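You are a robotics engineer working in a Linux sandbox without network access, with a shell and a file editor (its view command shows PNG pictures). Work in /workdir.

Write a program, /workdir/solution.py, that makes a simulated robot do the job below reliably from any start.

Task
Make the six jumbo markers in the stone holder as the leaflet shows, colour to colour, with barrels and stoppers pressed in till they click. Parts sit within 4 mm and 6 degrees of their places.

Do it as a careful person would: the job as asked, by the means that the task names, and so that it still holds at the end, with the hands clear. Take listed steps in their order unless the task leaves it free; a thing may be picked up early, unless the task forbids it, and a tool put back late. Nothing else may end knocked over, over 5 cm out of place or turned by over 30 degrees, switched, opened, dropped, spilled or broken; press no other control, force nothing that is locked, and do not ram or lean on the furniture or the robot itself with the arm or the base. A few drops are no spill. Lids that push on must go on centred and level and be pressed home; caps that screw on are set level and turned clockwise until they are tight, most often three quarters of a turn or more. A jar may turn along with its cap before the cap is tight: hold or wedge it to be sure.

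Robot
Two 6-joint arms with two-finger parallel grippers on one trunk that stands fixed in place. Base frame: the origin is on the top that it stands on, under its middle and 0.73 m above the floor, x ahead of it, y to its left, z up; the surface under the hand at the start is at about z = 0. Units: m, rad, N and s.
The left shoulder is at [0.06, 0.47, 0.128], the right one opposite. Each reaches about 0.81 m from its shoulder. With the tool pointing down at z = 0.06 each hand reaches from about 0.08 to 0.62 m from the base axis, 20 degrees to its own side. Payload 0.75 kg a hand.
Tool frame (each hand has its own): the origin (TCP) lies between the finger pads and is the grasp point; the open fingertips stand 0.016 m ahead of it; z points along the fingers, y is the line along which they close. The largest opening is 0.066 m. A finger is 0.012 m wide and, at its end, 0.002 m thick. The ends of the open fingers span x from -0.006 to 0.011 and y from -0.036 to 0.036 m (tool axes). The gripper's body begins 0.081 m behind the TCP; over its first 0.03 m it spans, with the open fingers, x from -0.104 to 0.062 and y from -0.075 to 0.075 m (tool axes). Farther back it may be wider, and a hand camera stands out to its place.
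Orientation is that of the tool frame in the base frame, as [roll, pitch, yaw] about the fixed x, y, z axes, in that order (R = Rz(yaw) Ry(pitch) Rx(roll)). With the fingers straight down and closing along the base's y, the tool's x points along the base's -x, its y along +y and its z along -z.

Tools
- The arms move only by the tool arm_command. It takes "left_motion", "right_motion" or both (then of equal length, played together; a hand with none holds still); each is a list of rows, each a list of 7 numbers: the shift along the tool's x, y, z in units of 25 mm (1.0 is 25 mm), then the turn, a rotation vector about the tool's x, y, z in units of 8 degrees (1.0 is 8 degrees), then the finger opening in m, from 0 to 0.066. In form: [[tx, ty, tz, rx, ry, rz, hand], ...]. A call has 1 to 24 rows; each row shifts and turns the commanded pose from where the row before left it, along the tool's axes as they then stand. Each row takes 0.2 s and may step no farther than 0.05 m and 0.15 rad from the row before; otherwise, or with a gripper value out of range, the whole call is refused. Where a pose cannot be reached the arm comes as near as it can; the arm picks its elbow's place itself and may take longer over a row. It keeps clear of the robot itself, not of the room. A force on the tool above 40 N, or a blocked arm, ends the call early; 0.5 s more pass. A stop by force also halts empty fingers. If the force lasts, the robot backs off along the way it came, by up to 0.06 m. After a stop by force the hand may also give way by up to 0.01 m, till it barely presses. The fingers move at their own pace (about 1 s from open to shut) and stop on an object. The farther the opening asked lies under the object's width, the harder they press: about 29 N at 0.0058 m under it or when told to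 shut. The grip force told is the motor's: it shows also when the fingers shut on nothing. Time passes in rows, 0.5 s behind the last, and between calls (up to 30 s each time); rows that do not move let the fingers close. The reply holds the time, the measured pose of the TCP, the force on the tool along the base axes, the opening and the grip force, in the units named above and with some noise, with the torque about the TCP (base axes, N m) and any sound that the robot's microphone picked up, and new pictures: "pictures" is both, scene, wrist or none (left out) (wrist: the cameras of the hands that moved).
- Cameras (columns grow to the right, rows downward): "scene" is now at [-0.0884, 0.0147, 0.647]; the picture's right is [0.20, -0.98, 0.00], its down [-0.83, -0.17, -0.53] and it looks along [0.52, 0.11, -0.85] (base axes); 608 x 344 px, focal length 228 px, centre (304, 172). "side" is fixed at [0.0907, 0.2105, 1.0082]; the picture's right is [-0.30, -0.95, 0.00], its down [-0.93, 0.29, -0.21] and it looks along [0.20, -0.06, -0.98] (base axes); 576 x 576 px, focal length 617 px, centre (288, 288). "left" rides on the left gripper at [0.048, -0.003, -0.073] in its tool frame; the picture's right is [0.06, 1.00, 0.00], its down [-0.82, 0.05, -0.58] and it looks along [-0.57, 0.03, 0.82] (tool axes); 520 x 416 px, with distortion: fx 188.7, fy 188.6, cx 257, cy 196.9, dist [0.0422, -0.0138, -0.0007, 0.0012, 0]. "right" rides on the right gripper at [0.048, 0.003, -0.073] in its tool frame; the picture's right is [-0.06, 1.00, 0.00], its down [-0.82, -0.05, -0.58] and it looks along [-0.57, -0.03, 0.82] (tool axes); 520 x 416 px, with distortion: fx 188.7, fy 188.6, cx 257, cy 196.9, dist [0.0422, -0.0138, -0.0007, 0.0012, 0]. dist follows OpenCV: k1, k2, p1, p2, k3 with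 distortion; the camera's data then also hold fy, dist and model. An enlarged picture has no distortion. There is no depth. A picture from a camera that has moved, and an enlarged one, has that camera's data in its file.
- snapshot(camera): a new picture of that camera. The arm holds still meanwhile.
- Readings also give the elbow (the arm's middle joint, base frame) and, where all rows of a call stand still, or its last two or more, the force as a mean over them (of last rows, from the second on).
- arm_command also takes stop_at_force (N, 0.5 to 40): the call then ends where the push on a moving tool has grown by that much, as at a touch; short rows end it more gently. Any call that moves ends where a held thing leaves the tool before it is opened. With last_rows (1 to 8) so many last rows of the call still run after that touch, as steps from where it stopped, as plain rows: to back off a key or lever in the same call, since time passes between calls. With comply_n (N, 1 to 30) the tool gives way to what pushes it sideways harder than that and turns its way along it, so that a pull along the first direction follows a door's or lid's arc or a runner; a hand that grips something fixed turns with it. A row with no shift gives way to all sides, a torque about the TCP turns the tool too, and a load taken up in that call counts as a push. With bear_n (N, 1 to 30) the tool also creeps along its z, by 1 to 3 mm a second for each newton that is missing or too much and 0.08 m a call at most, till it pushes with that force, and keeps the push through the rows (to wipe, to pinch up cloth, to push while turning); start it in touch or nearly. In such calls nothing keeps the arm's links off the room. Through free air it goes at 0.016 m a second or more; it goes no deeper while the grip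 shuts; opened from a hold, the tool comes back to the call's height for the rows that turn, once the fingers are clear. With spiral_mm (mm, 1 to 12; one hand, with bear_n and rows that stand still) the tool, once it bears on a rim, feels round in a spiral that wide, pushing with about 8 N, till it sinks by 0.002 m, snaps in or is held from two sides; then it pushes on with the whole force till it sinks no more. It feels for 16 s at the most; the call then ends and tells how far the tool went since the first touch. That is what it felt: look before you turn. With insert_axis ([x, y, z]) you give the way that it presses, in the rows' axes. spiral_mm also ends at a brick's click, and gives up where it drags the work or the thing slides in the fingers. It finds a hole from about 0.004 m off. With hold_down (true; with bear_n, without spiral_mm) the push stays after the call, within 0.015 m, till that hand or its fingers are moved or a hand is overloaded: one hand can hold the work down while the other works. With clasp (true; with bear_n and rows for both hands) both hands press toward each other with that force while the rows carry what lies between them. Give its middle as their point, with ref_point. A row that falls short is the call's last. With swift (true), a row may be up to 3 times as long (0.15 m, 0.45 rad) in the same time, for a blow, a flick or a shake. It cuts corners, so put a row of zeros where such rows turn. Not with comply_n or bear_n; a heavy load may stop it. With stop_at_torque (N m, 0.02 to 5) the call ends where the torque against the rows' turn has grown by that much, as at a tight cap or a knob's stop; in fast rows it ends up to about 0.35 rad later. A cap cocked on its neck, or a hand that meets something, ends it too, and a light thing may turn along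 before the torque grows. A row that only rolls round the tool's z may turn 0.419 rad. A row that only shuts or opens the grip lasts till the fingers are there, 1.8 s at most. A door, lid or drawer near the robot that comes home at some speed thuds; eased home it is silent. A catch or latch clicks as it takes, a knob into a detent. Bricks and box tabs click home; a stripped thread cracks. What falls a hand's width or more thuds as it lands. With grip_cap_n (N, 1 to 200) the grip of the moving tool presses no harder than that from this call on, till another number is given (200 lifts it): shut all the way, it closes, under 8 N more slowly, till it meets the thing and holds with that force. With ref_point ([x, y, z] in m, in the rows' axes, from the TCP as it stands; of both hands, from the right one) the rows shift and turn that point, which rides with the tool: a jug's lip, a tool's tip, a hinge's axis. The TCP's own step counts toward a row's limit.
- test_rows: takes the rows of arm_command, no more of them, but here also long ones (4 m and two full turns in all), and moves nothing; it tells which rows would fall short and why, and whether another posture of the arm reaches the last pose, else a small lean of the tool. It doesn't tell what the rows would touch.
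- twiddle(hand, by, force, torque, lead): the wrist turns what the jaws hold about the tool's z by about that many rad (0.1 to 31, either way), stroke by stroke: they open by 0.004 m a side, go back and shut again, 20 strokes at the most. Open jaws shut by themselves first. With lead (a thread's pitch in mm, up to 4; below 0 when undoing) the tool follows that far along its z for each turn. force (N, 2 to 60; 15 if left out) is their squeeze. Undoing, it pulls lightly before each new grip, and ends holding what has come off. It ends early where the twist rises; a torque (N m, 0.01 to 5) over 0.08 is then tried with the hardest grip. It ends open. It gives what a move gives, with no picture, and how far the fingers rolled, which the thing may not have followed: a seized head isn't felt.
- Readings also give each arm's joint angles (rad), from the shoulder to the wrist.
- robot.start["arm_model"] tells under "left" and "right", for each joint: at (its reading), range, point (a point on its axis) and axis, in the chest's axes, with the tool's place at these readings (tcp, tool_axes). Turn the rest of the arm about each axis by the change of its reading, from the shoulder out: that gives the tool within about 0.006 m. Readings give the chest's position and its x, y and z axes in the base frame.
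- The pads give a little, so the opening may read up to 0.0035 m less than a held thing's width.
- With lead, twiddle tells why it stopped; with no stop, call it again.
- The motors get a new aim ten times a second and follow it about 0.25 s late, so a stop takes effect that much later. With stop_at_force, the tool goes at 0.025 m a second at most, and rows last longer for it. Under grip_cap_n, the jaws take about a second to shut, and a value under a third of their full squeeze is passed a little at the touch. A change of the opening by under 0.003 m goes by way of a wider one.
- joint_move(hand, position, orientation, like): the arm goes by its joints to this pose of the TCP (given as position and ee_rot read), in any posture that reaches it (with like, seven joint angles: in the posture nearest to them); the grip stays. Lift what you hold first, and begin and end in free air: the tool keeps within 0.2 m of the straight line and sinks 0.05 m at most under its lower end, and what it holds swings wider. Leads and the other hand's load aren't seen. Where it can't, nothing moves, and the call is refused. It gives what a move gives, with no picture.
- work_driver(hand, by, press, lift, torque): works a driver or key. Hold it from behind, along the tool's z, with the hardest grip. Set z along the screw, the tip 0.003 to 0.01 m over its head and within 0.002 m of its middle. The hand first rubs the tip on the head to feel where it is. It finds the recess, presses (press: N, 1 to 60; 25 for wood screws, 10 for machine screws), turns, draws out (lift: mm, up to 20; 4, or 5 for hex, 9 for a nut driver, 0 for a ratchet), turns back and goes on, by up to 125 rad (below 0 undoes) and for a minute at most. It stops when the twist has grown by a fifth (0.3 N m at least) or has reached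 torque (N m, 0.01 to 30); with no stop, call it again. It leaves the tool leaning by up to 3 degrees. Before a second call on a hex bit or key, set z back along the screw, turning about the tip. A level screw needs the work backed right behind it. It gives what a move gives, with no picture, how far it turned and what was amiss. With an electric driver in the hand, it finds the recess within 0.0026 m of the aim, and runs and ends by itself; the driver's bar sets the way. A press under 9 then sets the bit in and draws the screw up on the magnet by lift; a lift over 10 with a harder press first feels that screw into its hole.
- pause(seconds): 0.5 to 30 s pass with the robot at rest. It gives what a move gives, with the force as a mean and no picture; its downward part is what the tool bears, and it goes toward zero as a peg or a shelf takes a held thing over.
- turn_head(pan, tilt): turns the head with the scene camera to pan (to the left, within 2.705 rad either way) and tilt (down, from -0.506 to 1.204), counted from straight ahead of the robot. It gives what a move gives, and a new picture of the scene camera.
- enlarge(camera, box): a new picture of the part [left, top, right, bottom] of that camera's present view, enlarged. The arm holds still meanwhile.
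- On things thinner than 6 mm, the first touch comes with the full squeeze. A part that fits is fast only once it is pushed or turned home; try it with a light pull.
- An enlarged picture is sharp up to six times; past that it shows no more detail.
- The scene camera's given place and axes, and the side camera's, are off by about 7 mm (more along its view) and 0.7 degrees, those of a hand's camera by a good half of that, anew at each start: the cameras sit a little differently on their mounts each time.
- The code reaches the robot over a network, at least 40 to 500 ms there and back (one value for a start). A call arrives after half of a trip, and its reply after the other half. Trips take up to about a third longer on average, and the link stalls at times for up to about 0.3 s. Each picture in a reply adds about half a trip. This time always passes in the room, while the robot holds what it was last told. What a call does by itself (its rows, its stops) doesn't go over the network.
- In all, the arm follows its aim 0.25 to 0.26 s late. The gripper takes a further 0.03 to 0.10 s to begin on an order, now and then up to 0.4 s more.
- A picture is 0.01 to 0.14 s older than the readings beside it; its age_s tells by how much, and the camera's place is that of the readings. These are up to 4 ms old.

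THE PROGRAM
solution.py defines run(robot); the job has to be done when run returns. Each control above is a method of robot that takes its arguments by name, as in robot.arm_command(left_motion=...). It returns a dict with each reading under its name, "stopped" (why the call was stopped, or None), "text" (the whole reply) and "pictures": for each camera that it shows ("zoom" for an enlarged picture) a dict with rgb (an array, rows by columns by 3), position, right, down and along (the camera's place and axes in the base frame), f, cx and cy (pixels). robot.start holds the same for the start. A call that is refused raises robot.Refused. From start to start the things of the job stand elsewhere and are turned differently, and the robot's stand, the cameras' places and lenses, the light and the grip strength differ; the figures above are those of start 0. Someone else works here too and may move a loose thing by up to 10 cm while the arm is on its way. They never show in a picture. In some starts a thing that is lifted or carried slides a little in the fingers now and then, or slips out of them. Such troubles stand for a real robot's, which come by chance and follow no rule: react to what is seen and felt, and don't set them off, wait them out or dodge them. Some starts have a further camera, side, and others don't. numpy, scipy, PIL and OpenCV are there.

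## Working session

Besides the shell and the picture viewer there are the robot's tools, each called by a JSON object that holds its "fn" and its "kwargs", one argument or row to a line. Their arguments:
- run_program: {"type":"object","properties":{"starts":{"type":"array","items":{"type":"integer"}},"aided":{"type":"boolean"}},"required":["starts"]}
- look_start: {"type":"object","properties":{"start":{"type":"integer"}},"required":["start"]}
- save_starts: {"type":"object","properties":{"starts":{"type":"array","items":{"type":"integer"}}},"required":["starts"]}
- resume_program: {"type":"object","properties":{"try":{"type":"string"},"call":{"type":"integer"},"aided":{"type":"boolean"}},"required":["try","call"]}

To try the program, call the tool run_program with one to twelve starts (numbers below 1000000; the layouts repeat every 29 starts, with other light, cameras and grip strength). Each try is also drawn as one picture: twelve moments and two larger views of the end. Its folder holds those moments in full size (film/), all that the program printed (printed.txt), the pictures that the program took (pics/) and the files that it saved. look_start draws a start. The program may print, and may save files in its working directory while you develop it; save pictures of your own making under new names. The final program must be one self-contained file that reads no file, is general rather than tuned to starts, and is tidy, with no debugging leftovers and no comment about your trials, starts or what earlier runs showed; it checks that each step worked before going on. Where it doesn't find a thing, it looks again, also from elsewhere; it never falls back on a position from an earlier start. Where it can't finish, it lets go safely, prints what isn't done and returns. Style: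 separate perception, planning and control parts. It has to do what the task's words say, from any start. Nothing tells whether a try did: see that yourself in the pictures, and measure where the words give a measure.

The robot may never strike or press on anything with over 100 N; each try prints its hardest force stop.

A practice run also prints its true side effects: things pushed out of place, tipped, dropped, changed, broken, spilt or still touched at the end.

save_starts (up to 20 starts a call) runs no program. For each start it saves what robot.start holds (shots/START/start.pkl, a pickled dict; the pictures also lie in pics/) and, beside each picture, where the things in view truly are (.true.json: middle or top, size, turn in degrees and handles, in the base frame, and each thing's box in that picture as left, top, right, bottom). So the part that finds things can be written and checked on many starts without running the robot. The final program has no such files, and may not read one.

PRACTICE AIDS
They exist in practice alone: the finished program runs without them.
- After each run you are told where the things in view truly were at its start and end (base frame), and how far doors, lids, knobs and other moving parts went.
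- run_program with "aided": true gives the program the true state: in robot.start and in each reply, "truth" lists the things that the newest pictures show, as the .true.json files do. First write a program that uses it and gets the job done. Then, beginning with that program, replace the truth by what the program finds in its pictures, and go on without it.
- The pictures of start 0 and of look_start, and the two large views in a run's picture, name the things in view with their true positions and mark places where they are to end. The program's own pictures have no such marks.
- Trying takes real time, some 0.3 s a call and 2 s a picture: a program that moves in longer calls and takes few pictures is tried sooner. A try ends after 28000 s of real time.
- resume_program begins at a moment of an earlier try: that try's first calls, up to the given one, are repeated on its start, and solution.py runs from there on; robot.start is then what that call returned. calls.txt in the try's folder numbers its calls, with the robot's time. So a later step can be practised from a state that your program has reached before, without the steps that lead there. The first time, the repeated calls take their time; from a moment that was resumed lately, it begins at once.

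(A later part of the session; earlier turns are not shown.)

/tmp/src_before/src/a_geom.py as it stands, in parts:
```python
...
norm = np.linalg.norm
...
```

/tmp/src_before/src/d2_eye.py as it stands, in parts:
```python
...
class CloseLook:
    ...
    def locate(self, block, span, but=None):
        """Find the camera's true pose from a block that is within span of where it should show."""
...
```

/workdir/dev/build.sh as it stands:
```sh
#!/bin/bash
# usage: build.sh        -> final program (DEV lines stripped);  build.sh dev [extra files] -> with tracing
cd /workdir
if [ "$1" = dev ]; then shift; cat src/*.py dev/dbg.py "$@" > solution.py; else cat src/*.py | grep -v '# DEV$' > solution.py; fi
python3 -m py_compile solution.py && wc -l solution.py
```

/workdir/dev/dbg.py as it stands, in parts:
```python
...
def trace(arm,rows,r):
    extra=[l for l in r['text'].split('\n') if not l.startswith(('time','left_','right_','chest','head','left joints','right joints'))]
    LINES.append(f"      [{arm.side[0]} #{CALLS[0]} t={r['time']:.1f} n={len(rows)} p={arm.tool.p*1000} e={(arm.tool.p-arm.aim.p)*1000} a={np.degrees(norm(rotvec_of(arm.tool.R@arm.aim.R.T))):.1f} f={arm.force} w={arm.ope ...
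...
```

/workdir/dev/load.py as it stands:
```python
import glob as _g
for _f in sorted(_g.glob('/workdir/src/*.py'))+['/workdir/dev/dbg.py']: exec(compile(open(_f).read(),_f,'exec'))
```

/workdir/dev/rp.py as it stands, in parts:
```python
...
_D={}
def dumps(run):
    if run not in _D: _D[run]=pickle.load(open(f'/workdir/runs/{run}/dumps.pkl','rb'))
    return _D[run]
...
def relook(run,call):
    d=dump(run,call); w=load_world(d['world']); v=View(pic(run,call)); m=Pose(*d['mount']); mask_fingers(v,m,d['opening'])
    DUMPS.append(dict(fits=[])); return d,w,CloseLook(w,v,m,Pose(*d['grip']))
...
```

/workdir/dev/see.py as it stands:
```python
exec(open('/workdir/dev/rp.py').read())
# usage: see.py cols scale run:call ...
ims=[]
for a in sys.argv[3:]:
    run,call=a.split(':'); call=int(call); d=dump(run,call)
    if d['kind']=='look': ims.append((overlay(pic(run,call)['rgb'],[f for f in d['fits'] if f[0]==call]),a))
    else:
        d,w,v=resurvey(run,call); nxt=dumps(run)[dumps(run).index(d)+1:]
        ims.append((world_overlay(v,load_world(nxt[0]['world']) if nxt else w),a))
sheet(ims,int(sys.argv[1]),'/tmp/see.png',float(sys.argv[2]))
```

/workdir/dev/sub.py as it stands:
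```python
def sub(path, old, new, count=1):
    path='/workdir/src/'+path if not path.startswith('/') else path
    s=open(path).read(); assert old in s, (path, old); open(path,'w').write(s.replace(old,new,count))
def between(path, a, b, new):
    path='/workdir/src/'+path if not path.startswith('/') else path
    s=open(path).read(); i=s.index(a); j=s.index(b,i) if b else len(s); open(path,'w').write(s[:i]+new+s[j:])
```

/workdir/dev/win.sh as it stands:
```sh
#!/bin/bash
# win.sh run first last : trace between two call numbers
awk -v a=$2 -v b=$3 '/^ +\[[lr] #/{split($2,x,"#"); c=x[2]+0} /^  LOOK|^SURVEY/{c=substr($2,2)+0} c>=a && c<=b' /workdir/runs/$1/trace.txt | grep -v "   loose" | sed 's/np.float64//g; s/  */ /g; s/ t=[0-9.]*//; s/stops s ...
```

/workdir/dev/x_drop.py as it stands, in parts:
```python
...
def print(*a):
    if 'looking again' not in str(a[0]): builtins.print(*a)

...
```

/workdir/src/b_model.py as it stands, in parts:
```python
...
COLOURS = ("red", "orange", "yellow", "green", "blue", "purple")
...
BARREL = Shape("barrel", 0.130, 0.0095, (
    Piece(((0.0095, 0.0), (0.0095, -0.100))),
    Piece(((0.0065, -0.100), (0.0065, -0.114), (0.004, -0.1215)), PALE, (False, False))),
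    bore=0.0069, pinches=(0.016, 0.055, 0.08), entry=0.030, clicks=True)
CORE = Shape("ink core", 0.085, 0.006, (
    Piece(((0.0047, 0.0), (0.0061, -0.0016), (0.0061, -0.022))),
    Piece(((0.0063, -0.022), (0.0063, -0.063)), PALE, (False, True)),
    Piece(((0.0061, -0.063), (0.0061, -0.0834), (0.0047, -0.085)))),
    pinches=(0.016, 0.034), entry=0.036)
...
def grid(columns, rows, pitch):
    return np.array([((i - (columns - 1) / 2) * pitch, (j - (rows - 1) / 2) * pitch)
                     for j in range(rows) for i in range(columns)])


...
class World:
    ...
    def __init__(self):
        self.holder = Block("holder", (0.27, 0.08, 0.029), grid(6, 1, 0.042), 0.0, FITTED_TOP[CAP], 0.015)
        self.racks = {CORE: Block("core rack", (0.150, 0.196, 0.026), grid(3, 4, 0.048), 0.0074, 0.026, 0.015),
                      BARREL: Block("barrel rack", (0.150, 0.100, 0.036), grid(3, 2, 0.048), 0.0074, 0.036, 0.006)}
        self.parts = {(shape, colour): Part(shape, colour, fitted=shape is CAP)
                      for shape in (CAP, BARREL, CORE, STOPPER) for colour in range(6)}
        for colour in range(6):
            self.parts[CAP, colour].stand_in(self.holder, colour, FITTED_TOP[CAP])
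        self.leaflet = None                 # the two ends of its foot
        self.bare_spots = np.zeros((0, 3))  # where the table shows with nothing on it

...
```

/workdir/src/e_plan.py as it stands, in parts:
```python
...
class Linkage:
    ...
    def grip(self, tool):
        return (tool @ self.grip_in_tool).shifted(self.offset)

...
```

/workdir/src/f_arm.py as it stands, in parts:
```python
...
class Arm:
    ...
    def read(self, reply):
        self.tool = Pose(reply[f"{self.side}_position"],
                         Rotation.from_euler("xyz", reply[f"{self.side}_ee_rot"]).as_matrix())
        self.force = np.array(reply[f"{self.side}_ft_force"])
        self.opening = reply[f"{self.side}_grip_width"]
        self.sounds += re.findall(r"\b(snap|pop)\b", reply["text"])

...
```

View /tmp/see2.png

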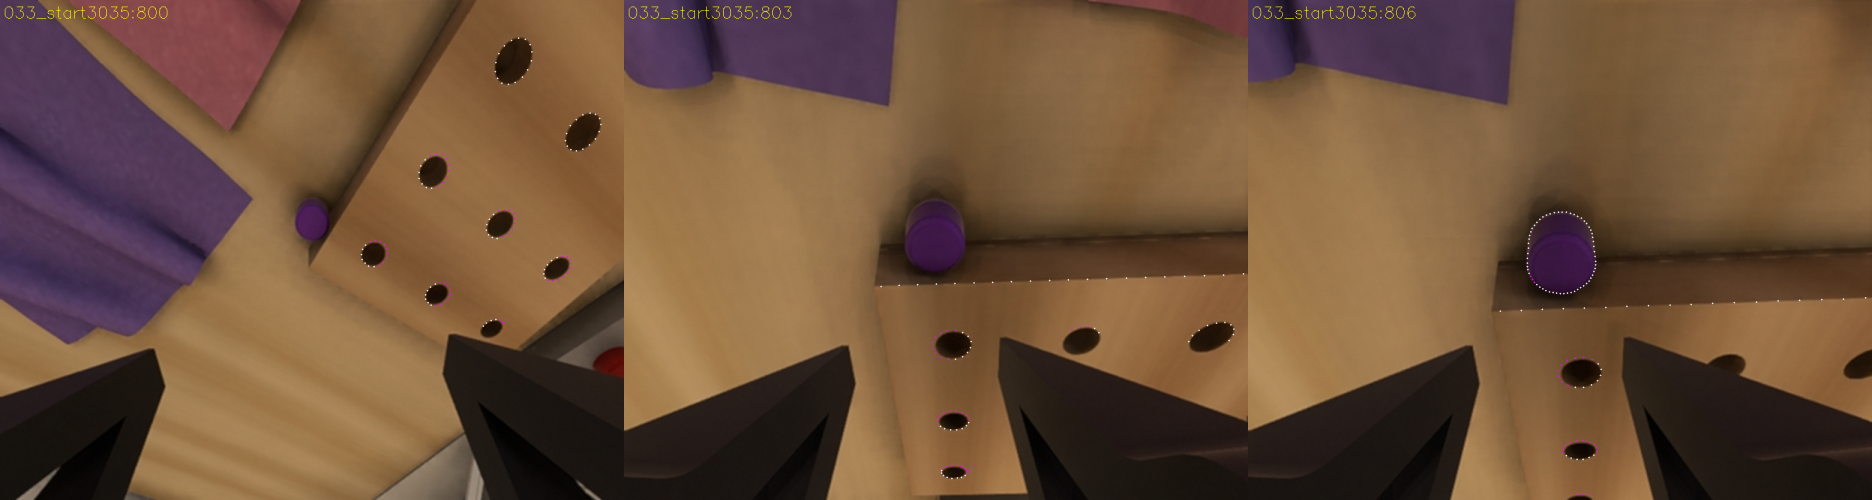

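```bash
cd /workdir && cat dev/rp.py && export OMP_NUM_THREADS=1 OPENBLAS_NUM_THREADS=1 && python3 - <<'E'
import glob,re,numpy as np
rows=[]
for f in sorted(glob.glob('runs/03[023]_*/trace.txt')):
    stage=None
    for l in open(f):
        if l.startswith('TAKE'): stage=l.split()[2]
        m=re.match(r'\s+locate (core rack|barrel rack|holder) (\d+) ([\d.]+)',l)
        if m: rows.append((f,stage,m[1],int(m[2]),float(m[3])))
for st in ('barrel','ink','stopper'):
  for b in ('core rack','barrel rack','holder'):
    s=np.array([r[4] for r in rows if r[1]==st and r[2]==b and r[3]/max(r[4],.01)>120])
    if len(s): print(st,b,len(s),np.percentile(s,[0,1,5,25,50,75]).round(2))
E
```

```text
exec(open('/workdir/dev/load.py').read())
import json,sys,os
def pic(run,call):
    import glob
    calls=[int(l.split()[0]) for l in open(f'/workdir/runs/{run}/calls.txt') if l.strip().endswith('enlarge')]
    files=sorted(glob.glob(f'/workdir/runs/{run}/pics/*_zoom.json'),key=lambda f:int(os.path.basename(f).split('_')[0]))
    f=files[calls.index(call)+len(files)-len(calls)][:-5]; j=json.load(open(f+'.json')); j['rgb']=np.array(Image.open(f+'.png').convert('RGB')); return j
_D={}
def dumps(run):
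    if run not in _D: _D[run]=pickle.load(open(f'/workdir/runs/{run}/dumps.pkl','rb'))
    return _D[run]
def dump(run,call): return next(d for d in dumps(run) if d['call']==call)
def overlay(rgb,fits,k=2):
    im=cv2.resize(rgb,None,fx=k,fy=k,interpolation=cv2.INTER_CUBIC)
    for _,name,px,m in fits:
        if name.startswith('held moved') and not os.environ.get('MOVED'): continue
        for u,ok in zip(px,m):
            if np.abs(u).max()<1e4: cv2.circle(im,tuple(((u+0.5)*k).astype(int)),1,(255,255,255) if ok else (255,0,255),-1)
    return im
def relook(run,call):
    d=dump(run,call); w=load_world(d['world']); v=View(pic(run,call)); m=Pose(*d['mount']); mask_fingers(v,m,d['opening'])
    DUMPS.append(dict(fits=[])); return d,w,CloseLook(w,v,m,Pose(*d['grip']))
def resurvey(run,call):
    d=dump(run,call); t=[pic(run,call-3+i) for i in range(4)]
    v=View(dict(t[0],rgb=np.vstack([np.hstack([t[0]['rgb'],t[1]['rgb']]),np.hstack([t[2]['rgb'],t[3]['rgb']])])))
    return d,load_world(d['world']),v
def sheet(ims,cols,out,scale=1.0):
    h=max(i.shape[0] for i,_ in ims); w=max(i.shape[1] for i,_ in ims); rows=(len(ims)+cols-1)//cols
    S=np.zeros((rows*h,cols*w,3),np.uint8)
    for n,(i,t) in enumerate(ims):
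        i=i.copy(); cv2.putText(i,t,(5,int(18/scale)),0,0.55/scale,(255,255,0),max(1,int(1/scale))); S[n//cols*h:n//cols*h+i.shape[0],n%cols*w:n%cols*w+i.shape[1]]=i
    Image.fromarray(cv2.resize(S,None,fx=scale,fy=scale,interpolation=cv2.INTER_AREA)).save(out)
def world_overlay(v,w,k=1.0):
    cam=v.stated; o=world_outline(v,cam,w,w.blocks()+w.located()); return draw(v,[Fit(cam,o,np.ones(len(o),bool))],k)
barrel barrel rack 648 [0.83 0.85 0.89 0.94 0.96 0.99]
barrel holder 855 [0.69 0.79 0.86 0.91 0.94 0.96]
ink core rack 712 [0.65 0.7  0.75 0.83 0.86 0.9 ]
ink holder 817 [0.58 0.82 0.87 0.91 0.94 0.96]
stopper core rack 43 [0.53 0.61 0.72 0.82 0.86 0.92]
stopper holder 956 [0.62 0.69 0.77 0.84 0.89 0.93]
```

```bash
cd /workdir && export OMP_NUM_THREADS=1 OPENBLAS_NUM_THREADS=1 && cat > dev/holer.py <<'E'
exec(open('/workdir/dev/rp.py').read())
import glob
rs=(0.0066,0.0068,0.007,0.0072,0.0074,0.0076)
tot=[]
for dd in sorted(glob.glob('/workdir/runs/03[23]_*')):
    run=os.path.basename(dd)
    ds=[d for d in dumps(run) if d['kind']=='look' and any(n.startswith('locate core') for _,n,_,_ in d['fits'])]
    ds=[d for d in ds if all(d['world']['parts'][c+' ink core'][3] for c in COLOURS)][::3][:4]
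    for d in ds:
        row=[]
        for r in rs:
            d,w,look=relook(run,d['call']); rack=w.racks[CORE]; rack.hole_radius=r
            look.locate(rack,d['span'] if 'span' in d else d['doubt'])
            m=DUMPS[-1]['fits'][-1][3]; row.append((m.sum(),len(m)))
        if row[0][1]>40: tot.append([a/b for a,b in row]); print(run,d['call'],row[0][1],np.round(tot[-1],2))
    _D.clear()
print(rs); print(np.mean(tot,0).round(3),np.min(tot,0).round(2))
E
python3 dev/holer.py 2>&1 | tail -22
```

```text
033_start3036 604 187 [0.93 0.97 0.97 0.9  0.82 0.76]
033_start3036 645 83 [0.95 1.   1.   1.   1.   1.  ]
033_start3036 684 68 [1.   1.   0.88 0.73 0.66 0.61]
033_start3036 815 53 [0.77 0.89 0.98 1.   1.   0.91]
033_start3037 703 152 [0.82 0.86 0.95 0.94 0.88 0.81]
033_start3037 748 144 [0.63 0.71 0.85 0.82 0.71 0.65]
033_start3038 689 91 [0.92 0.93 0.97 0.98 0.98 0.96]
033_start3038 739 119 [0.94 0.96 0.97 0.96 0.87 0.72]
033_start3038 780 41 [1.   1.   0.98 0.83 0.75 0.73]
033_start3039 719 125 [0.9  0.95 1.   1.   0.99 0.98]
033_start3040 714 145 [0.77 0.83 0.92 1.   0.95 0.84]
033_start3040 753 137 [0.9  0.94 0.99 0.97 0.93 0.9 ]
033_start3041 741 47 [1.   1.   0.79 0.57 0.53 0.52]
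033_start3041 827 70 [0.96 0.99 1.   0.97 0.97 0.9 ]
033_start3042 597 42 [1.   1.   1.   0.82 0.75 0.68]
033_start3042 675 44 [1.   1.   0.95 0.75 0.69 0.58]
033_start3042 784 113 [0.62 0.68 0.84 0.91 0.82 0.75]
033_start3043 689 117 [0.96 0.98 1.   0.95 0.89 0.79]
033_start3043 806 75 [0.68 0.79 0.91 0.99 1.   0.95]
033_start3044 722 164 [0.82 0.83 0.96 1.   0.97 0.86]
(0.0066, 0.0068, 0.007, 0.0072, 0.0074, 0.0076)
[0.88 0.92 0.95 0.91 0.85 0.79] [0.61 0.61 0.79 0.57 0.53 0.52]
```

```bash
cd /workdir && export OMP_NUM_THREADS=1 OPENBLAS_NUM_THREADS=1 && cat > dev/holer2.py <<'E'
exec(open('/workdir/dev/rp.py').read())
import glob
which=sys.argv[1]; shape={'core':CORE,'barrel':BARREL}[which]
rs=(0.0068,0.007,0.0072,0.0074,0.0076)
tot=[];hol=[];mv=[]
for dd in sorted(glob.glob('/workdir/runs/033_*')):
    run=os.path.basename(dd)
    ds=[d for d in dumps(run) if d['kind']=='look' and not d.get('held') and any(n.startswith('locate '+which) for _,n,_,_ in d['fits'])]
    ds=[d for d in ds if not all(d['world']['parts'][c+' ink core'][3] for c in COLOURS)][1::4]
    for d in ds:
        row=[];h=[];p=[]
        for r in rs:
            d,w,look=relook(run,d['call']); rack=w.racks[shape]; rack.hole_radius=r
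            look.locate(rack,d['span'] if 'span' in d else d['doubt'])
            m=DUMPS[-1]['fits'][-1][3]; row.append((m.sum(),len(m))); p.append(look.grip.p)
        tot.append([a/b for a,b in row]); mv.append(norm(p[1]-p[3]))
    _D.clear()
print(which,rs); print(np.mean(tot,0).round(3),np.min(tot,0).round(2)); print('grip change mm',np.percentile(mv,[50,90,100])*1000)
E
(python3 dev/holer2.py core 2>&1 | tail -3) & (python3 dev/holer2.py barrel 2>&1 | tail -3); wait
```

```text
core (0.0068, 0.007, 0.0072, 0.0074, 0.0076)
[0.87 0.87 0.86 0.85 0.83] [0.77 0.67 0.67 0.68 0.68]
grip change mm [0.4  0.73 2.26]
barrel (0.0068, 0.007, 0.0072, 0.0074, 0.0076)
[0.91 0.94 0.96 0.96 0.95] [0.81 0.85 0.85 0.85 0.85]
grip change mm [0.12 0.25 0.39]
```

```bash
cd /workdir && python3 - <<'E'
exec(open('dev/sub.py').read())
sub('b_model.py', 'grid(3, 4, 0.048), 0.0074, 0.026, 0.015)', 'grid(3, 4, 0.048), 0.007, 0.026, 0.015)')
E
dev/build.sh dev && cp -r src old/src_034
```

```text
2241 solution.py
```

{"fn": "run_program", "kwargs": {
  "starts": [3045,3046,3047,3048,3049,3050,40027,51234,77777,123456,654321,999001]
}}

```text
start 3045: the program ran to its end; ended at 965 s after 962 calls; force stops 0; side effects: none; picture: runs/034_start3045/film.png
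truly, at the start (base frame, m): stone marker holder middle [0.286, 0.15, 0.02], turned -90.0 degrees; red ink core middle [0.362, -0.176, 0.047], turned -90.0 degrees; orange ink core middle [0.41, -0.176, 0.047], turned -90.0 degrees; yellow ink core middle [0.362, -0.08, 0.047], turned -90.0 degrees; green ink core middle [0.41, -0.128, 0.047], turned -90.0 degrees; blue ink core middle [0.362, -0.128, 0.047], turned -90.0 degrees; purple ink core middle [0.41, -0.08, 0.047], turned -90.0 degrees; red marker barrel middle [0.353, 0.429, 0.071], turned -70.0 degrees; red end stopper middle [0.277, -0.04, 0.011], turned -147.0 degrees; orange marker barrel middle [0.292, 0.458, 0.071], turned -70.0 degrees; orange end stopper middle [0.178, 0.013, 0.011], turned -59.0 degrees; yellow marker barrel middle [0.369, 0.383, 0.071], turned -70.0 degrees; yellow end stopper middle [0.218, 0.039, 0.011], turned -107.0 degrees; green marker barrel middle [0.324, 0.367, 0.071], turned -70.0 degrees; green end stopper middle [0.358, 0.07, 0.011], turned -52.0 degrees; blue marker barrel middle [0.337, 0.474, 0.071], turned -70.0 degrees
truly, at the end (base frame, m): stone marker holder middle [0.286, 0.15, 0.02], turned -90.0 degrees; red ink core middle [0.286, 0.255, 0.087], turned -55.0 degrees; orange ink core middle [0.285, 0.213, 0.087], turned -31.0 degrees; yellow ink core middle [0.285, 0.171, 0.087], turned -76.0 degrees; green ink core middle [0.287, 0.129, 0.087], turned -116.0 degrees; blue ink core middle [0.285, 0.087, 0.087], turned -102.0 degrees; purple ink core middle [0.286, 0.045, 0.087], turned -83.0 degrees; red marker barrel middle [0.286, 0.255, 0.075], turned -130.0 degrees; red end stopper middle [0.286, 0.255, 0.142], turned -120.0 degrees; orange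 marker barrel middle [0.286, 0.213, 0.075], turned -13.0 degrees; orange end stopper middle [0.286, 0.212, 0.142], turned -59.0 degrees; yellow marker barrel middle [0.286, 0.171, 0.075], turned -29.0 degrees; yellow end stopper middle [0.286, 0.171, 0.142], turned -158.0 degrees; green marker barrel middle [0.286, 0.129, 0.075], turned -84.0 degrees; green end stopper middle [0.286, 0.129, 0.142], turned 3.0 degrees; blue marker barrel middle [0.286, 0.087, 0.076], turned -139.0 degrees
All six markers are made.

start 3046: the program ran to its end; ended at 1093 s after 903 calls; force stops 0; side effects: none; picture: runs/034_start3046/film.png
truly, at the start (base frame, m): stone marker holder middle [0.313, 0.058, 0.02], turned -84.0 degrees; red ink core middle [0.347, -0.253, 0.047], turned -90.0 degrees; orange ink core middle [0.395, -0.253, 0.047], turned -90.0 degrees; yellow ink core middle [0.347, -0.157, 0.047], turned -90.0 degrees; green ink core middle [0.395, -0.205, 0.047], turned -90.0 degrees; blue ink core middle [0.347, -0.205, 0.047], turned -90.0 degrees; purple ink core middle [0.395, -0.157, 0.047], turned -90.0 degrees; red marker barrel middle [0.282, 0.298, 0.071], turned -93.0 degrees; red end stopper middle [0.211, -0.174, 0.011], turned 16.0 degrees; orange marker barrel middle [0.237, 0.349, 0.071], turned -93.0 degrees; orange end stopper middle [0.219, 0.095, 0.011], turned -173.0 degrees; yellow marker barrel middle [0.279, 0.25, 0.071], turned -93.0 degrees; yellow end stopper middle [0.402, -0.101, 0.011], turned -89.0 degrees; green marker barrel middle [0.231, 0.253, 0.071], turned -93.0 degrees; green end stopper middle [0.333, -0.299, 0.011], turned -158.0 degrees; blue marker barrel middle [0.285, 0.346, 0.071],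 turned -93.0 degrees
truly, at the end (base frame, m): stone marker holder middle [0.313, 0.058, 0.02], turned -84.0 degrees; red ink core middle [0.301, 0.162, 0.087], turned -144.0 degrees; orange ink core middle [0.307, 0.121, 0.087], turned -101.0 degrees; yellow ink core middle [0.312, 0.078, 0.087], turned -34.0 degrees; green ink core middle [0.315, 0.035, 0.087], turned -110.0 degrees; blue ink core middle [0.321, -0.006, 0.087], turned -42.0 degrees; purple ink core middle [0.324, -0.047, 0.087], turned -55.0 degrees; red marker barrel middle [0.302, 0.163, 0.075], turned -132.0 degrees; red end stopper middle [0.302, 0.163, 0.142], turned 93.0 degrees; orange marker barrel middle [0.306, 0.12, 0.075], turned -4.0 degrees; orange end stopper middle [0.306, 0.12, 0.142], turned -175.0 degrees; yellow marker barrel middle [0.311, 0.079, 0.075], turned -131.0 degrees; yellow end stopper middle [0.311, 0.079, 0.142], turned -105.0 degrees; green marker barrel middle [0.316, 0.036, 0.075], turned -78.0 degrees; green end stopper middle [0.315, 0.036, 0.142], turned -178.0 degrees; blue marker barrel middle [0.32, -0.005, 0.075], turned -127.0 degrees
All six markers are made.

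start 3047: the program ran to its end; ended at 972 s after 918 calls; force stops 0; side effects: none; picture: runs/034_start3047/film.png
truly, at the start (base frame, m): stone marker holder middle [0.206, 0.063, 0.02], turned -77.0 degrees; red ink core middle [0.313, -0.298, 0.047], turned -91.0 degrees; orange ink core middle [0.361, -0.299, 0.047], turned -91.0 degrees; yellow ink core middle [0.314, -0.202, 0.047], turned -91.0 degrees; green ink core middle [0.362, -0.251, 0.047], turned -91.0 degrees; blue ink core middle [0.314, -0.25, 0.047], turned -91.0 degrees; purple ink core middle [0.362, -0.203, 0.047], turned -91.0 degrees; red marker barrel middle [0.248, 0.336, 0.071], turned -119.0 degrees; red end stopper middle [0.385, -0.044, 0.011], turned -111.0 degrees; orange marker barrel middle [0.229, 0.401, 0.071], turned -119.0 degrees; orange end stopper middle [0.331, -0.166, 0.011], turned -106.0 degrees; yellow marker barrel middle [0.225, 0.294, 0.071], turned -119.0 degrees; yellow end stopper middle [0.346, -0.022, 0.011], turned 18.0 degrees; green marker barrel middle [0.183, 0.317, 0.071], turned -119.0 degrees; green end stopper middle [0.478, -0.307, 0.011], turned 165.0 degrees; blue marker barrel middle [0.272, 0.378, 0.071], turned -119.0 degrees
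truly, at the end (base frame, m): stone marker holder middle [0.207, 0.063, 0.02], turned -77.0 degrees; red ink core middle [0.183, 0.165, 0.087], turned -95.0 degrees; orange ink core middle [0.192, 0.125, 0.087], turned -70.0 degrees; yellow ink core middle [0.202, 0.085, 0.087], turned -17.0 degrees; green ink core middle [0.212, 0.042, 0.087], turned -84.0 degrees; blue ink core middle [0.22, 0.002, 0.087], turned -48.0 degrees; purple ink core middle [0.229, -0.038, 0.087], turned -55.0 degrees; red marker barrel middle [0.183, 0.166, 0.075], turned -158.0 degrees; red end stopper middle [0.183, 0.165, 0.142], turned -123.0 degrees; orange marker barrel middle [0.192, 0.125, 0.075], turned 171.0 degrees; orange end stopper middle [0.192, 0.125, 0.142], turned 61.0 degrees; yellow marker barrel middle [0.202, 0.084, 0.075], turned -135.0 degrees; yellow end stopper middle [0.202, 0.083, 0.142], turned 30.0 degrees; green marker barrel middle [0.211, 0.042, 0.075], turned -149.0 degrees; green end stopper middle [0.211, 0.042, 0.142], turned -111.0 degrees; blue marker barrel middle [0.221, 0.002, 0.075], turned 172.0 degrees
All six markers are made.

start 3048: the program ran to its end; ended at 855 s after 861 calls; force stops 0; side effects: none; picture: runs/034_start3048/film.png
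truly, at the start (base frame, m): stone marker holder middle [0.23, 0.14, 0.02], turned 168.0 degrees; red ink core middle [0.27, -0.228, 0.047], turned -85.0 degrees; orange ink core middle [0.318, -0.224, 0.047], turned -85.0 degrees; yellow ink core middle [0.263, -0.132, 0.047], turned -85.0 degrees; green ink core middle [0.314, -0.176, 0.047], turned -85.0 degrees; blue ink core middle [0.267, -0.18, 0.047], turned -85.0 degrees; purple ink core middle [0.31, -0.128, 0.047], turned -85.0 degrees; red marker barrel middle [0.285, 0.355, 0.071], turned -56.0 degrees; red end stopper middle [0.342, -0.088, 0.011], turned -66.0 degrees; orange marker barrel middle [0.219, 0.368, 0.071], turned -56.0 degrees; orange end stopper middle [0.442, -0.192, 0.011], turned -147.0 degrees; yellow marker barrel middle [0.312, 0.315, 0.071], turned -56.0 degrees; yellow end stopper middle [0.368, 0.005, 0.011], turned 110.0 degrees; green marker barrel middle [0.272, 0.288, 0.071], turned -56.0 degrees; green end stopper middle [0.216, -0.03, 0.011], turned 18.0 degrees; blue marker barrel middle [0.259, 0.395, 0.071], turned -56.0 degrees
truly, at the end (base frame, m): stone marker holder middle [0.23, 0.14, 0.02], turned 168.0 degrees; red ink core middle [0.334, 0.119, 0.087], turned -39.0 degrees; orange ink core middle [0.292, 0.129, 0.087], turned -105.0 degrees; yellow ink core middle [0.25, 0.135, 0.087], turned -65.0 degrees; green ink core middle [0.211, 0.143, 0.087], turned -125.0 degrees; blue ink core middle [0.169, 0.154, 0.087], turned -124.0 degrees; purple ink core middle [0.129, 0.16, 0.087], turned -75.0 degrees; red marker barrel middle [0.334, 0.118, 0.075], turned -54.0 degrees; red end stopper middle [0.334, 0.118, 0.142], turned -41.0 degrees; orange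 marker barrel middle [0.292, 0.127, 0.075], turned -82.0 degrees; orange end stopper middle [0.292, 0.128, 0.142], turned -35.0 degrees; yellow marker barrel middle [0.251, 0.135, 0.075], turned -44.0 degrees; yellow end stopper middle [0.251, 0.135, 0.142], turned 100.0 degrees; green marker barrel middle [0.21, 0.144, 0.075], turned -59.0 degrees; green end stopper middle [0.211, 0.143, 0.142], turned 55.0 degrees; blue marker barrel middle [0.168, 0.153, 0.075], turned -82.0 degrees
All six markers are made.

start 3049: the program ran to its end; ended at 859 s after 898 calls; force stops 0; side effects: none; picture: runs/034_start3049/film.png
truly, at the start (base frame, m): stone marker holder middle [0.206, 0.028, 0.02], turned -28.0 degrees; red ink core middle [0.36, -0.309, 0.047], turned -90.0 degrees; orange ink core middle [0.408, -0.309, 0.047], turned -90.0 degrees; yellow ink core middle [0.36, -0.213, 0.047], turned -90.0 degrees; green ink core middle [0.408, -0.261, 0.047], turned -90.0 degrees; blue ink core middle [0.36, -0.261, 0.047], turned -90.0 degrees; purple ink core middle [0.408, -0.213, 0.047], turned -90.0 degrees; red marker barrel middle [0.37, 0.239, 0.071], turned -121.0 degrees; red end stopper middle [0.459, -0.295, 0.011], turned 90.0 degrees; orange marker barrel middle [0.353, 0.305, 0.071], turned -121.0 degrees; orange end stopper middle [0.375, -0.125, 0.011], turned -41.0 degrees; yellow marker barrel middle [0.346, 0.198, 0.071], turned -121.0 degrees; yellow end stopper middle [0.475, -0.247, 0.011], turned 48.0 degrees; green marker barrel middle [0.305, 0.222, 0.071], turned -121.0 degrees; green end stopper middle [0.389, -0.045, 0.011], turned 0.0 degrees; blue marker barrel middle [0.395, 0.28, 0.071], turned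 -121.0 degrees
truly, at the end (base frame, m): stone marker holder middle [0.206, 0.028, 0.02], turned -28.0 degrees; red ink core middle [0.112, 0.078, 0.087], turned -44.0 degrees; orange ink core middle [0.149, 0.059, 0.087], turned -46.0 degrees; yellow ink core middle [0.188, 0.038, 0.087], turned -42.0 degrees; green ink core middle [0.224, 0.019, 0.087], turned -84.0 degrees; blue ink core middle [0.262, -0.001, 0.087], turned -91.0 degrees; purple ink core middle [0.299, -0.021, 0.087], turned -68.0 degrees; red marker barrel middle [0.113, 0.078, 0.075], turned -170.0 degrees; red end stopper middle [0.113, 0.078, 0.142], turned 78.0 degrees; orange marker barrel middle [0.15, 0.058, 0.075], turned 136.0 degrees; orange end stopper middle [0.149, 0.059, 0.142], turned -32.0 degrees; yellow marker barrel middle [0.187, 0.038, 0.075], turned 110.0 degrees; yellow end stopper middle [0.187, 0.039, 0.142], turned 135.0 degrees; green marker barrel middle [0.225, 0.019, 0.075], turned 120.0 degrees; green end stopper middle [0.225, 0.019, 0.142], turned -1.0 degrees; blue marker barrel middle [0.262, -0.001, 0.075], turned -141.0 degrees
All six markers are made.

start 3050: the program ran to its end; ended at 1137 s after 877 calls; force stops 0; side effects: none; picture: runs/034_start3050/film.png
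truly, at the start (base frame, m): stone marker holder middle [0.184, 0.129, 0.02], turned -44.0 degrees; red ink core middle [0.347, -0.153, 0.047], turned -90.0 degrees; orange ink core middle [0.395, -0.153, 0.047], turned -90.0 degrees; yellow ink core middle [0.347, -0.057, 0.047], turned -90.0 degrees; green ink core middle [0.395, -0.105, 0.047], turned -90.0 degrees; blue ink core middle [0.347, -0.105, 0.047], turned -90.0 degrees; purple ink core middle [0.395, -0.057, 0.047], turned -90.0 degrees; red marker barrel middle [0.364, 0.372, 0.071], turned -126.0 degrees; red end stopper middle [0.421, 0.032, 0.011], turned 36.0 degrees; orange marker barrel middle [0.353, 0.44, 0.071], turned -126.0 degrees; orange end stopper middle [0.372, 0.041, 0.011], turned 75.0 degrees; yellow marker barrel middle [0.335, 0.334, 0.071], turned -126.0 degrees; yellow end stopper middle [0.466, -0.167, 0.011], turned -137.0 degrees; green marker barrel middle [0.296, 0.362, 0.071], turned -126.0 degrees; green end stopper middle [0.309, -0.212, 0.011], turned -177.0 degrees; blue marker barrel middle [0.392, 0.411, 0.071], turned -126.0 degrees
truly, at the end (base frame, m): stone marker holder middle [0.184, 0.129, 0.02], turned -44.0 degrees; red ink core middle [0.108, 0.202, 0.087], turned 2.0 degrees; orange ink core middle [0.139, 0.173, 0.087], turned -89.0 degrees; yellow ink core middle [0.168, 0.143, 0.087], turned -109.0 degrees; green ink core middle [0.201, 0.114, 0.087], turned -89.0 degrees; blue ink core middle [0.229, 0.085, 0.087], turned -46.0 degrees; purple ink core middle [0.258, 0.055, 0.087], turned -107.0 degrees; red marker barrel middle [0.109, 0.202, 0.075], turned -156.0 degrees; red end stopper middle [0.11, 0.202, 0.142], turned 12.0 degrees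; orange marker barrel middle [0.139, 0.172, 0.075], turned 93.0 degrees; orange end stopper middle [0.139, 0.172, 0.142], turned 90.0 degrees; yellow marker barrel middle [0.169, 0.143, 0.075], turned 82.0 degrees; yellow end stopper middle [0.169, 0.144, 0.142], turned -50.0 degrees; green marker barrel middle [0.2, 0.114, 0.075], turned 66.0 degrees; green end stopper middle [0.2, 0.114, 0.142], turned 110.0 degrees; blue marker barrel middle [0.229, 0.084, 0.075], turned 66.0 degrees
the green stopper is not where it was; looking again
All six markers are made.

start 40027: the program ran to its end; ended at 1082 s after 916 calls; force stops 0; side effects: none; picture: runs/034_start40027/film.png
truly, at the start (base frame, m): stone marker holder middle [0.168, 0.159, 0.02], turned -49.0 degrees; red ink core middle [0.349, -0.162, 0.047], turned -94.0 degrees; orange ink core middle [0.397, -0.165, 0.047], turned -94.0 degrees; yellow ink core middle [0.355, -0.066, 0.047], turned -94.0 degrees; green ink core middle [0.4, -0.117, 0.047], turned -94.0 degrees; blue ink core middle [0.352, -0.114, 0.047], turned -94.0 degrees; purple ink core middle [0.403, -0.069, 0.047], turned -94.0 degrees; red marker barrel middle [0.393, 0.322, 0.071], turned -82.0 degrees; red end stopper middle [0.23, -0.006, 0.011], turned 151.0 degrees; orange marker barrel middle [0.339, 0.362, 0.071], turned -82.0 degrees; orange end stopper middle [0.199, -0.15, 0.011], turned 6.0 degrees; yellow marker barrel middle [0.4, 0.274, 0.071], turned -82.0 degrees; yellow end stopper middle [0.334, -0.202, 0.011], turned -23.0 degrees; green marker barrel middle [0.353, 0.267, 0.071], turned -82.0 degrees; green end stopper middle [0.203, -0.072, 0.011], turned -56.0 degrees; blue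 marker barrel middle [0.387, 0.369, 0.071], turned -82.0 degrees
truly, at the end (base frame, m): stone marker holder middle [0.168, 0.159, 0.02], turned -49.0 degrees; red ink core middle [0.1, 0.237, 0.087], turned -79.0 degrees; orange ink core middle [0.127, 0.206, 0.087], turned -111.0 degrees; yellow ink core middle [0.153, 0.175, 0.087], turned -97.0 degrees; green ink core middle [0.182, 0.142, 0.087], turned -92.0 degrees; blue ink core middle [0.209, 0.11, 0.087], turned -82.0 degrees; purple ink core middle [0.236, 0.079, 0.087], turned -98.0 degrees; red marker barrel middle [0.1, 0.238, 0.075], turned -173.0 degrees; red end stopper middle [0.1, 0.238, 0.142], turned 59.0 degrees; orange marker barrel middle [0.126, 0.207, 0.075], turned -137.0 degrees; orange end stopper middle [0.125, 0.206, 0.142], turned -102.0 degrees; yellow marker barrel middle [0.154, 0.175, 0.075], turned -148.0 degrees; yellow end stopper middle [0.154, 0.175, 0.142], turned -15.0 degrees; green marker barrel middle [0.182, 0.143, 0.075], turned -88.0 degrees; green end stopper middle [0.182, 0.142, 0.142], turned -73.0 degrees; blue marker barrel middle [0.209, 0.111, 0.075], turned -136.0 degrees
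All six markers are made.

start 51234: the program ran to its end; ended at 1042 s after 898 calls; force stops 0; side effects: none; picture: runs/034_start51234/film.png
truly, at the start (base frame, m): stone marker holder middle [0.285, 0.075, 0.02], turned -92.0 degrees; red ink core middle [0.325, -0.287, 0.047], turned -92.0 degrees; orange ink core middle [0.373, -0.288, 0.047], turned -92.0 degrees; yellow ink core middle [0.328, -0.191, 0.047], turned -92.0 degrees; green ink core middle [0.375, -0.24, 0.047], turned -92.0 degrees; blue ink core middle [0.327, -0.239, 0.047], turned -92.0 degrees; purple ink core middle [0.376, -0.193, 0.047], turned -92.0 degrees; red marker barrel middle [0.25, 0.323, 0.071], turned -99.0 degrees; red end stopper middle [0.272, -0.327, 0.011], turned -41.0 degrees; orange marker barrel middle [0.211, 0.378, 0.071], turned -99.0 degrees; orange end stopper middle [0.185, -0.113, 0.011], turned 80.0 degrees; yellow marker barrel middle [0.243, 0.276, 0.071], turned -99.0 degrees; yellow end stopper middle [0.447, -0.254, 0.011], turned -139.0 degrees; green marker barrel middle [0.195, 0.284, 0.071], turned -99.0 degrees; green end stopper middle [0.36, 0.013, 0.011], turned 62.0 degrees; blue marker barrel middle [0.258, 0.37, 0.071], turned -99.0 degrees
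truly, at the end (base frame, m): stone marker holder middle [0.285, 0.075, 0.02], turned -92.0 degrees; red ink core middle [0.288, 0.181, 0.087], turned -128.0 degrees; orange ink core middle [0.287, 0.139, 0.087], turned -77.0 degrees; yellow ink core middle [0.286, 0.095, 0.087], turned -21.0 degrees; green ink core middle [0.284, 0.053, 0.087], turned -95.0 degrees; blue ink core middle [0.282, 0.011, 0.087], turned -86.0 degrees; purple ink core middle [0.281, -0.03, 0.087], turned -82.0 degrees; red marker barrel middle [0.289, 0.181, 0.075], turned -141.0 degrees; red end stopper middle [0.289, 0.182, 0.142], turned -53.0 degrees; orange marker barrel middle [0.288, 0.138, 0.075], turned -22.0 degrees; orange end stopper middle [0.288, 0.138, 0.142], turned 98.0 degrees; yellow marker barrel middle [0.286, 0.096, 0.075], turned -145.0 degrees; yellow end stopper middle [0.286, 0.095, 0.142], turned -145.0 degrees; green marker barrel middle [0.284, 0.054, 0.075], turned -91.0 degrees; green end stopper middle [0.285, 0.053, 0.142], turned 92.0 degrees; blue marker barrel middle [0.282, 0.012, 0.075], turned -136.0 degrees
All six markers are made.

start 77777: the program ran to its end; ended at 807 s after 842 calls; force stops 0; side effects: none; picture: runs/034_start77777/film.png
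truly, at the start (base frame, m): stone marker holder middle [0.183, 0.022, 0.02], turned -86.0 degrees; red ink core middle [0.316, -0.303, 0.047], turned -87.0 degrees; orange ink core middle [0.364, -0.301, 0.047], turned -87.0 degrees; yellow ink core middle [0.311, -0.207, 0.047], turned -87.0 degrees; green ink core middle [0.361, -0.253, 0.047], turned -87.0 degrees; blue ink core middle [0.313, -0.255, 0.047], turned -87.0 degrees; purple ink core middle [0.359, -0.205, 0.047], turned -87.0 degrees; red marker barrel middle [0.228, 0.256, 0.071], turned -117.0 degrees; red end stopper middle [0.463, -0.333, 0.011], turned 45.0 degrees; orange marker barrel middle [0.207, 0.321, 0.071], turned -117.0 degrees; orange end stopper middle [0.43, 0.056, 0.011], turned -85.0 degrees; yellow marker barrel middle [0.206, 0.213, 0.071], turned -117.0 degrees; yellow end stopper middle [0.366, -0.129, 0.011], turned -19.0 degrees; green marker barrel middle [0.163, 0.235, 0.071], turned -117.0 degrees; green end stopper middle [0.181, -0.245, 0.011], turned -44.0 degrees; blue marker barrel middle [0.25, 0.299, 0.071], turned -117.0 degrees
truly, at the end (base frame, m): stone marker holder middle [0.183, 0.022, 0.02], turned -86.0 degrees; red ink core middle [0.176, 0.126, 0.087], turned 10.0 degrees; orange ink core middle [0.179, 0.083, 0.087], turned -85.0 degrees; yellow ink core middle [0.18, 0.043, 0.087], turned -22.0 degrees; green ink core middle [0.185, 0.002, 0.087], turned -76.0 degrees; blue ink core middle [0.188, -0.042, 0.087], turned -40.0 degrees; purple ink core middle [0.192, -0.083, 0.087], turned -10.0 degrees; red marker barrel middle [0.176, 0.127, 0.075], turned -155.0 degrees; red end stopper middle [0.176, 0.127, 0.142], turned 158.0 degrees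; orange marker barrel middle [0.179, 0.084, 0.075], turned -13.0 degrees; orange end stopper middle [0.179, 0.084, 0.142], turned -111.0 degrees; yellow marker barrel middle [0.181, 0.043, 0.075], turned -179.0 degrees; yellow end stopper middle [0.181, 0.043, 0.142], turned -30.0 degrees; green marker barrel middle [0.184, 0.001, 0.075], turned -132.0 degrees; green end stopper middle [0.184, 0.002, 0.142], turned 34.0 degrees; blue marker barrel middle [0.187, -0.041, 0.075], turned 180.0 degrees
All six markers are made.

start 123456: the program ran to its end; ended at 1013 s after 848 calls; force stops 0; side effects: none; picture: runs/034_start123456/film.png
truly, at the start (base frame, m): stone marker holder middle [0.23, 0.14, 0.02], turned 168.0 degrees; red ink core middle [0.27, -0.228, 0.047], turned -85.0 degrees; orange ink core middle [0.318, -0.224, 0.047], turned -85.0 degrees; yellow ink core middle [0.263, -0.132, 0.047], turned -85.0 degrees; green ink core middle [0.314, -0.176, 0.047], turned -85.0 degrees; blue ink core middle [0.266, -0.18, 0.047], turned -85.0 degrees; purple ink core middle [0.31, -0.128, 0.047], turned -85.0 degrees; red marker barrel middle [0.285, 0.355, 0.071], turned -56.0 degrees; red end stopper middle [0.342, -0.088, 0.011], turned -66.0 degrees; orange marker barrel middle [0.219, 0.368, 0.071], turned -56.0 degrees; orange end stopper middle [0.442, -0.192, 0.011], turned -147.0 degrees; yellow marker barrel middle [0.312, 0.315, 0.071], turned -56.0 degrees; yellow end stopper middle [0.368, 0.005, 0.011], turned 110.0 degrees; green marker barrel middle [0.272, 0.288, 0.071], turned -56.0 degrees; green end stopper middle [0.216, -0.03, 0.011], turned 18.0 degrees; blue marker barrel middle [0.259, 0.395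, 0.071], turned -56.0 degrees
truly, at the end (base frame, m): stone marker holder middle [0.23, 0.14, 0.02], turned 168.0 degrees; red ink core middle [0.334, 0.118, 0.087], turned -42.0 degrees; orange ink core middle [0.291, 0.126, 0.087], turned -110.0 degrees; yellow ink core middle [0.25, 0.136, 0.087], turned -62.0 degrees; green ink core middle [0.21, 0.144, 0.087], turned -106.0 degrees; blue ink core middle [0.169, 0.153, 0.087], turned -75.0 degrees; purple ink core middle [0.128, 0.16, 0.087], turned -85.0 degrees; red marker barrel middle [0.333, 0.118, 0.075], turned -44.0 degrees; red end stopper middle [0.333, 0.118, 0.142], turned -30.0 degrees; orange marker barrel middle [0.292, 0.127, 0.075], turned -92.0 degrees; orange end stopper middle [0.292, 0.127, 0.142], turned -36.0 degrees; yellow marker barrel middle [0.251, 0.135, 0.075], turned -54.0 degrees; yellow end stopper middle [0.251, 0.135, 0.142], turned 82.0 degrees; green marker barrel middle [0.21, 0.143, 0.075], turned -59.0 degrees; green end stopper middle [0.21, 0.143, 0.142], turned 50.0 degrees; blue marker barrel middle [0.168, 0.153, 0.075], turned -91.0 degrees
All six markers are made.

start 654321: the program ran to its end; ended at 968 s after 833 calls; force stops 0; side effects: none; picture: runs/034_start654321/film.png
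truly, at the start (base frame, m): stone marker holder middle [0.216, 0.083, 0.02], turned 5.0 degrees; red ink core middle [0.308, -0.269, 0.047], turned -111.0 degrees; orange ink core middle [0.353, -0.287, 0.047], turned -111.0 degrees; yellow ink core middle [0.343, -0.18, 0.047], turned -111.0 degrees; green ink core middle [0.37, -0.242, 0.047], turned -111.0 degrees; blue ink core middle [0.326, -0.225, 0.047], turned -111.0 degrees; purple ink core middle [0.388, -0.197, 0.047], turned -111.0 degrees; red marker barrel middle [0.22, 0.279, 0.071], turned -119.0 degrees; red end stopper middle [0.334, -0.046, 0.011], turned 89.0 degrees; orange marker barrel middle [0.201, 0.344, 0.071], turned -119.0 degrees; orange end stopper middle [0.165, -0.005, 0.011], turned -27.0 degrees; yellow marker barrel middle [0.197, 0.237, 0.071], turned -119.0 degrees; yellow end stopper middle [0.325, -0.001, 0.011], turned -90.0 degrees; green marker barrel middle [0.155, 0.26, 0.071], turned -119.0 degrees; green end stopper middle [0.155, -0.219, 0.011], turned -58.0 degrees; blue marker barrel middle [0.243, 0.321, 0.071], turned -119.0 degrees
truly, at the end (base frame, m): stone marker holder middle [0.216, 0.083, 0.02], turned 5.0 degrees; red ink core middle [0.112, 0.074, 0.087], turned -81.0 degrees; orange ink core middle [0.153, 0.079, 0.087], turned -39.0 degrees; yellow ink core middle [0.195, 0.082, 0.087], turned -39.0 degrees; green ink core middle [0.237, 0.087, 0.087], turned -133.0 degrees; blue ink core middle [0.279, 0.089, 0.087], turned -47.0 degrees; purple ink core middle [0.321, 0.092, 0.087], turned -51.0 degrees; red marker barrel middle [0.111, 0.074, 0.075], turned -179.0 degrees; red end stopper middle [0.111, 0.074, 0.142], turned 72.0 degrees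; orange marker barrel middle [0.153, 0.078, 0.075], turned 161.0 degrees; orange end stopper middle [0.154, 0.079, 0.142], turned -57.0 degrees; yellow marker barrel middle [0.195, 0.082, 0.075], turned 154.0 degrees; yellow end stopper middle [0.195, 0.082, 0.142], turned -22.0 degrees; green marker barrel middle [0.237, 0.086, 0.076], turned -154.0 degrees; green end stopper middle [0.238, 0.086, 0.142], turned 11.0 degrees; blue marker barrel middle [0.279, 0.089, 0.075], turned 156.0 degrees
All six markers are made.

start 999001: the program ran to its end; ended at 977 s after 920 calls; force stops 0; side effects: none; picture: runs/034_start999001/film.png
truly, at the start (base frame, m): stone marker holder middle [0.283, 0.05, 0.02], turned -90.0 degrees; red ink core middle [0.284, -0.25, 0.047], turned -87.0 degrees; orange ink core middle [0.332, -0.248, 0.047], turned -87.0 degrees; yellow ink core middle [0.279, -0.154, 0.047], turned -87.0 degrees; green ink core middle [0.329, -0.2, 0.047], turned -87.0 degrees; blue ink core middle [0.281, -0.202, 0.047], turned -87.0 degrees; purple ink core middle [0.326, -0.152, 0.047], turned -87.0 degrees; red marker barrel middle [0.196, 0.308, 0.071], turned -127.0 degrees; red end stopper middle [0.208, -0.022, 0.011], turned -105.0 degrees; orange marker barrel middle [0.187, 0.375, 0.071], turned -127.0 degrees; orange end stopper middle [0.256, -0.313, 0.011], turned -33.0 degrees; yellow marker barrel middle [0.167, 0.27, 0.071], turned -127.0 degrees; yellow end stopper middle [0.347, -0.063, 0.011], turned -105.0 degrees; green marker barrel middle [0.129, 0.299, 0.071], turned -127.0 degrees; green end stopper middle [0.406, 0.03, 0.011], turned -19.0 degrees; blue marker barrel middle [0.225, 0.346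, 0.071], turned -127.0 degrees
truly, at the end (base frame, m): stone marker holder middle [0.283, 0.05, 0.02], turned -90.0 degrees; red ink core middle [0.284, 0.155, 0.087], turned -107.0 degrees; orange ink core middle [0.284, 0.113, 0.087], turned -39.0 degrees; yellow ink core middle [0.283, 0.071, 0.087], turned -38.0 degrees; green ink core middle [0.284, 0.028, 0.087], turned -109.0 degrees; blue ink core middle [0.284, -0.013, 0.087], turned -66.0 degrees; purple ink core middle [0.283, -0.054, 0.087], turned -62.0 degrees; red marker barrel middle [0.283, 0.155, 0.075], turned -146.0 degrees; red end stopper middle [0.283, 0.155, 0.142], turned -118.0 degrees; orange marker barrel middle [0.283, 0.113, 0.075], turned -82.0 degrees; orange end stopper middle [0.283, 0.112, 0.142], turned -50.0 degrees; yellow marker barrel middle [0.283, 0.071, 0.075], turned -144.0 degrees; yellow end stopper middle [0.283, 0.071, 0.142], turned 167.0 degrees; green marker barrel middle [0.283, 0.028, 0.075], turned -91.0 degrees; green end stopper middle [0.283, 0.028, 0.142], turned -23.0 degrees; blue marker barrel middle [0.284, -0.012, 0.075], turned -157.0 degrees
there is no way to take the purple stopper where it seems to be; looking again
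All six markers are made.
```

```bash
cd /workdir && export OMP_NUM_THREADS=1 OPENBLAS_NUM_THREADS=1; python3 dev/summ.py $(ls runs | grep ^034) 2>&1 | grep "^034\|P \|Ps\|#" | cut -c1-200; dev/win.sh 034_start3050 0 2000 140 | grep -B12 -A10 "^TROUBLE" | grep -v "^ \["
```

```text
034_start123456
034_start3045
    #330 relay red ink; #421 relay orange ink; #708 relay red stopper
034_start3046
    #338 relay red ink
034_start3047
034_start3048
034_start3049
    #639 REPLAN put feeler 0.0
034_start3050
    #743 TROUBLE the green stopper is not where it was 
034_start40027
    #319 relay red ink
034_start51234
    #779 REPLAN put feeler 0.0
034_start654321
034_start77777
034_start999001
    #830 NOWAY purple stopper [ 0.3  -0.09  0.01] [-0.  1.  0.]; #830 SEEK purple stopper [ 0.3  -0.1   0.01]; #857 relay purple stopper
 measure green stopper 59 0.92 [ 0.11 -0.58 0.57] [ 0.02 -0.01 1. ]
 eased [0. 0.] 13.494419910117536 13.494419910117536
 lowered 0 [ 0.07 -0.48 0.18]
 LOOK #743 right span 0.006
 locate core rack 78 0.99 [0.58 0.84 0.24] [ 0.04 -0.12 -0.14] 1
 offset right [-5.59 3.46 3.68] [ 0.09 -2.68 4.38]
 measure green stopper 44 0.65 [-0.53 5.49 -3.24] [0.02 0. 1. ]
 found green stopper 0.57 [0.57, 0.49, 0.47, 0.45, 0.33, 0.0]
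TROUBLE the green stopper is not where it was 
SURVEY #750
 block holder [0.18 0.13 0. ] 484 0.81 15
 block core rack [ 0.31 -0.1 0. ] 217 1.0 0
 block barrel rack [0.34 0.39 0. ] 102 0.91 0
 found green stopper 0.81 [0.81, 0.46, 0.45, 0.44, 0.25, 0.03]
 found blue stopper 1.04 [1.04, 0.67, 0.66, 0.56, 0.52, 0.43]
 found purple stopper 1.07 [1.07, 0.75, 0.72, 0.69, 0.61, 0.49, 0.4, 0.38]
TAKE green stopper right 1.4 [ 0.3 -0.21 0.02] [ 0. -0. 1.]
```

```bash
cd /workdir && dev/win.sh 034_start3050 730 765 140 | grep "LOOK\|measure\|found g\|took" ; L=$(dev/win.sh 034_start3050 736 765 140 | grep LOOK | sed 's/.*#\([0-9]*\).*/034_start3050:\1/' | head -3); python3 dev/see.py 3 0.6 $L && cp /tmp/see.png /tmp/see3.png
```

```text
 LOOK #731 right span 0.006
 measure yellow stopper 48 0.96 [ 0.37 0.9 -0.26] [0. 0. 1.]
 LOOK #735 right span 0.016
 found green stopper 0.97 [0.97, 0.68, 0.64, 0.62, 0.59, -0.0]
 LOOK #738 right span 0.006
 measure green stopper 59 0.92 [ 0.11 -0.58 0.57] [ 0.02 -0.01 1. ]
 LOOK #743 right span 0.006
 measure green stopper 44 0.65 [-0.53 5.49 -3.24] [0.02 0. 1. ]
 found green stopper 0.57 [0.57, 0.49, 0.47, 0.45, 0.33, 0.0]
 found green stopper 0.81 [0.81, 0.46, 0.45, 0.44, 0.25, 0.03]
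 LOOK #754 right span 0.016
 found green stopper 1.06 [1.06, 0.65, 0.65, 0.62, 0.56, -0.01]
 LOOK #757 right span 0.006
 measure green stopper 63 0.98 [-0.08 -0.65 0.46] [ 0.01 -0. 1. ]
 LOOK #762 right span 0.006
 measure green stopper 61 0.92 [-1.5 1.35 -1.76] [ 0.01 -0.01 1. ]
```

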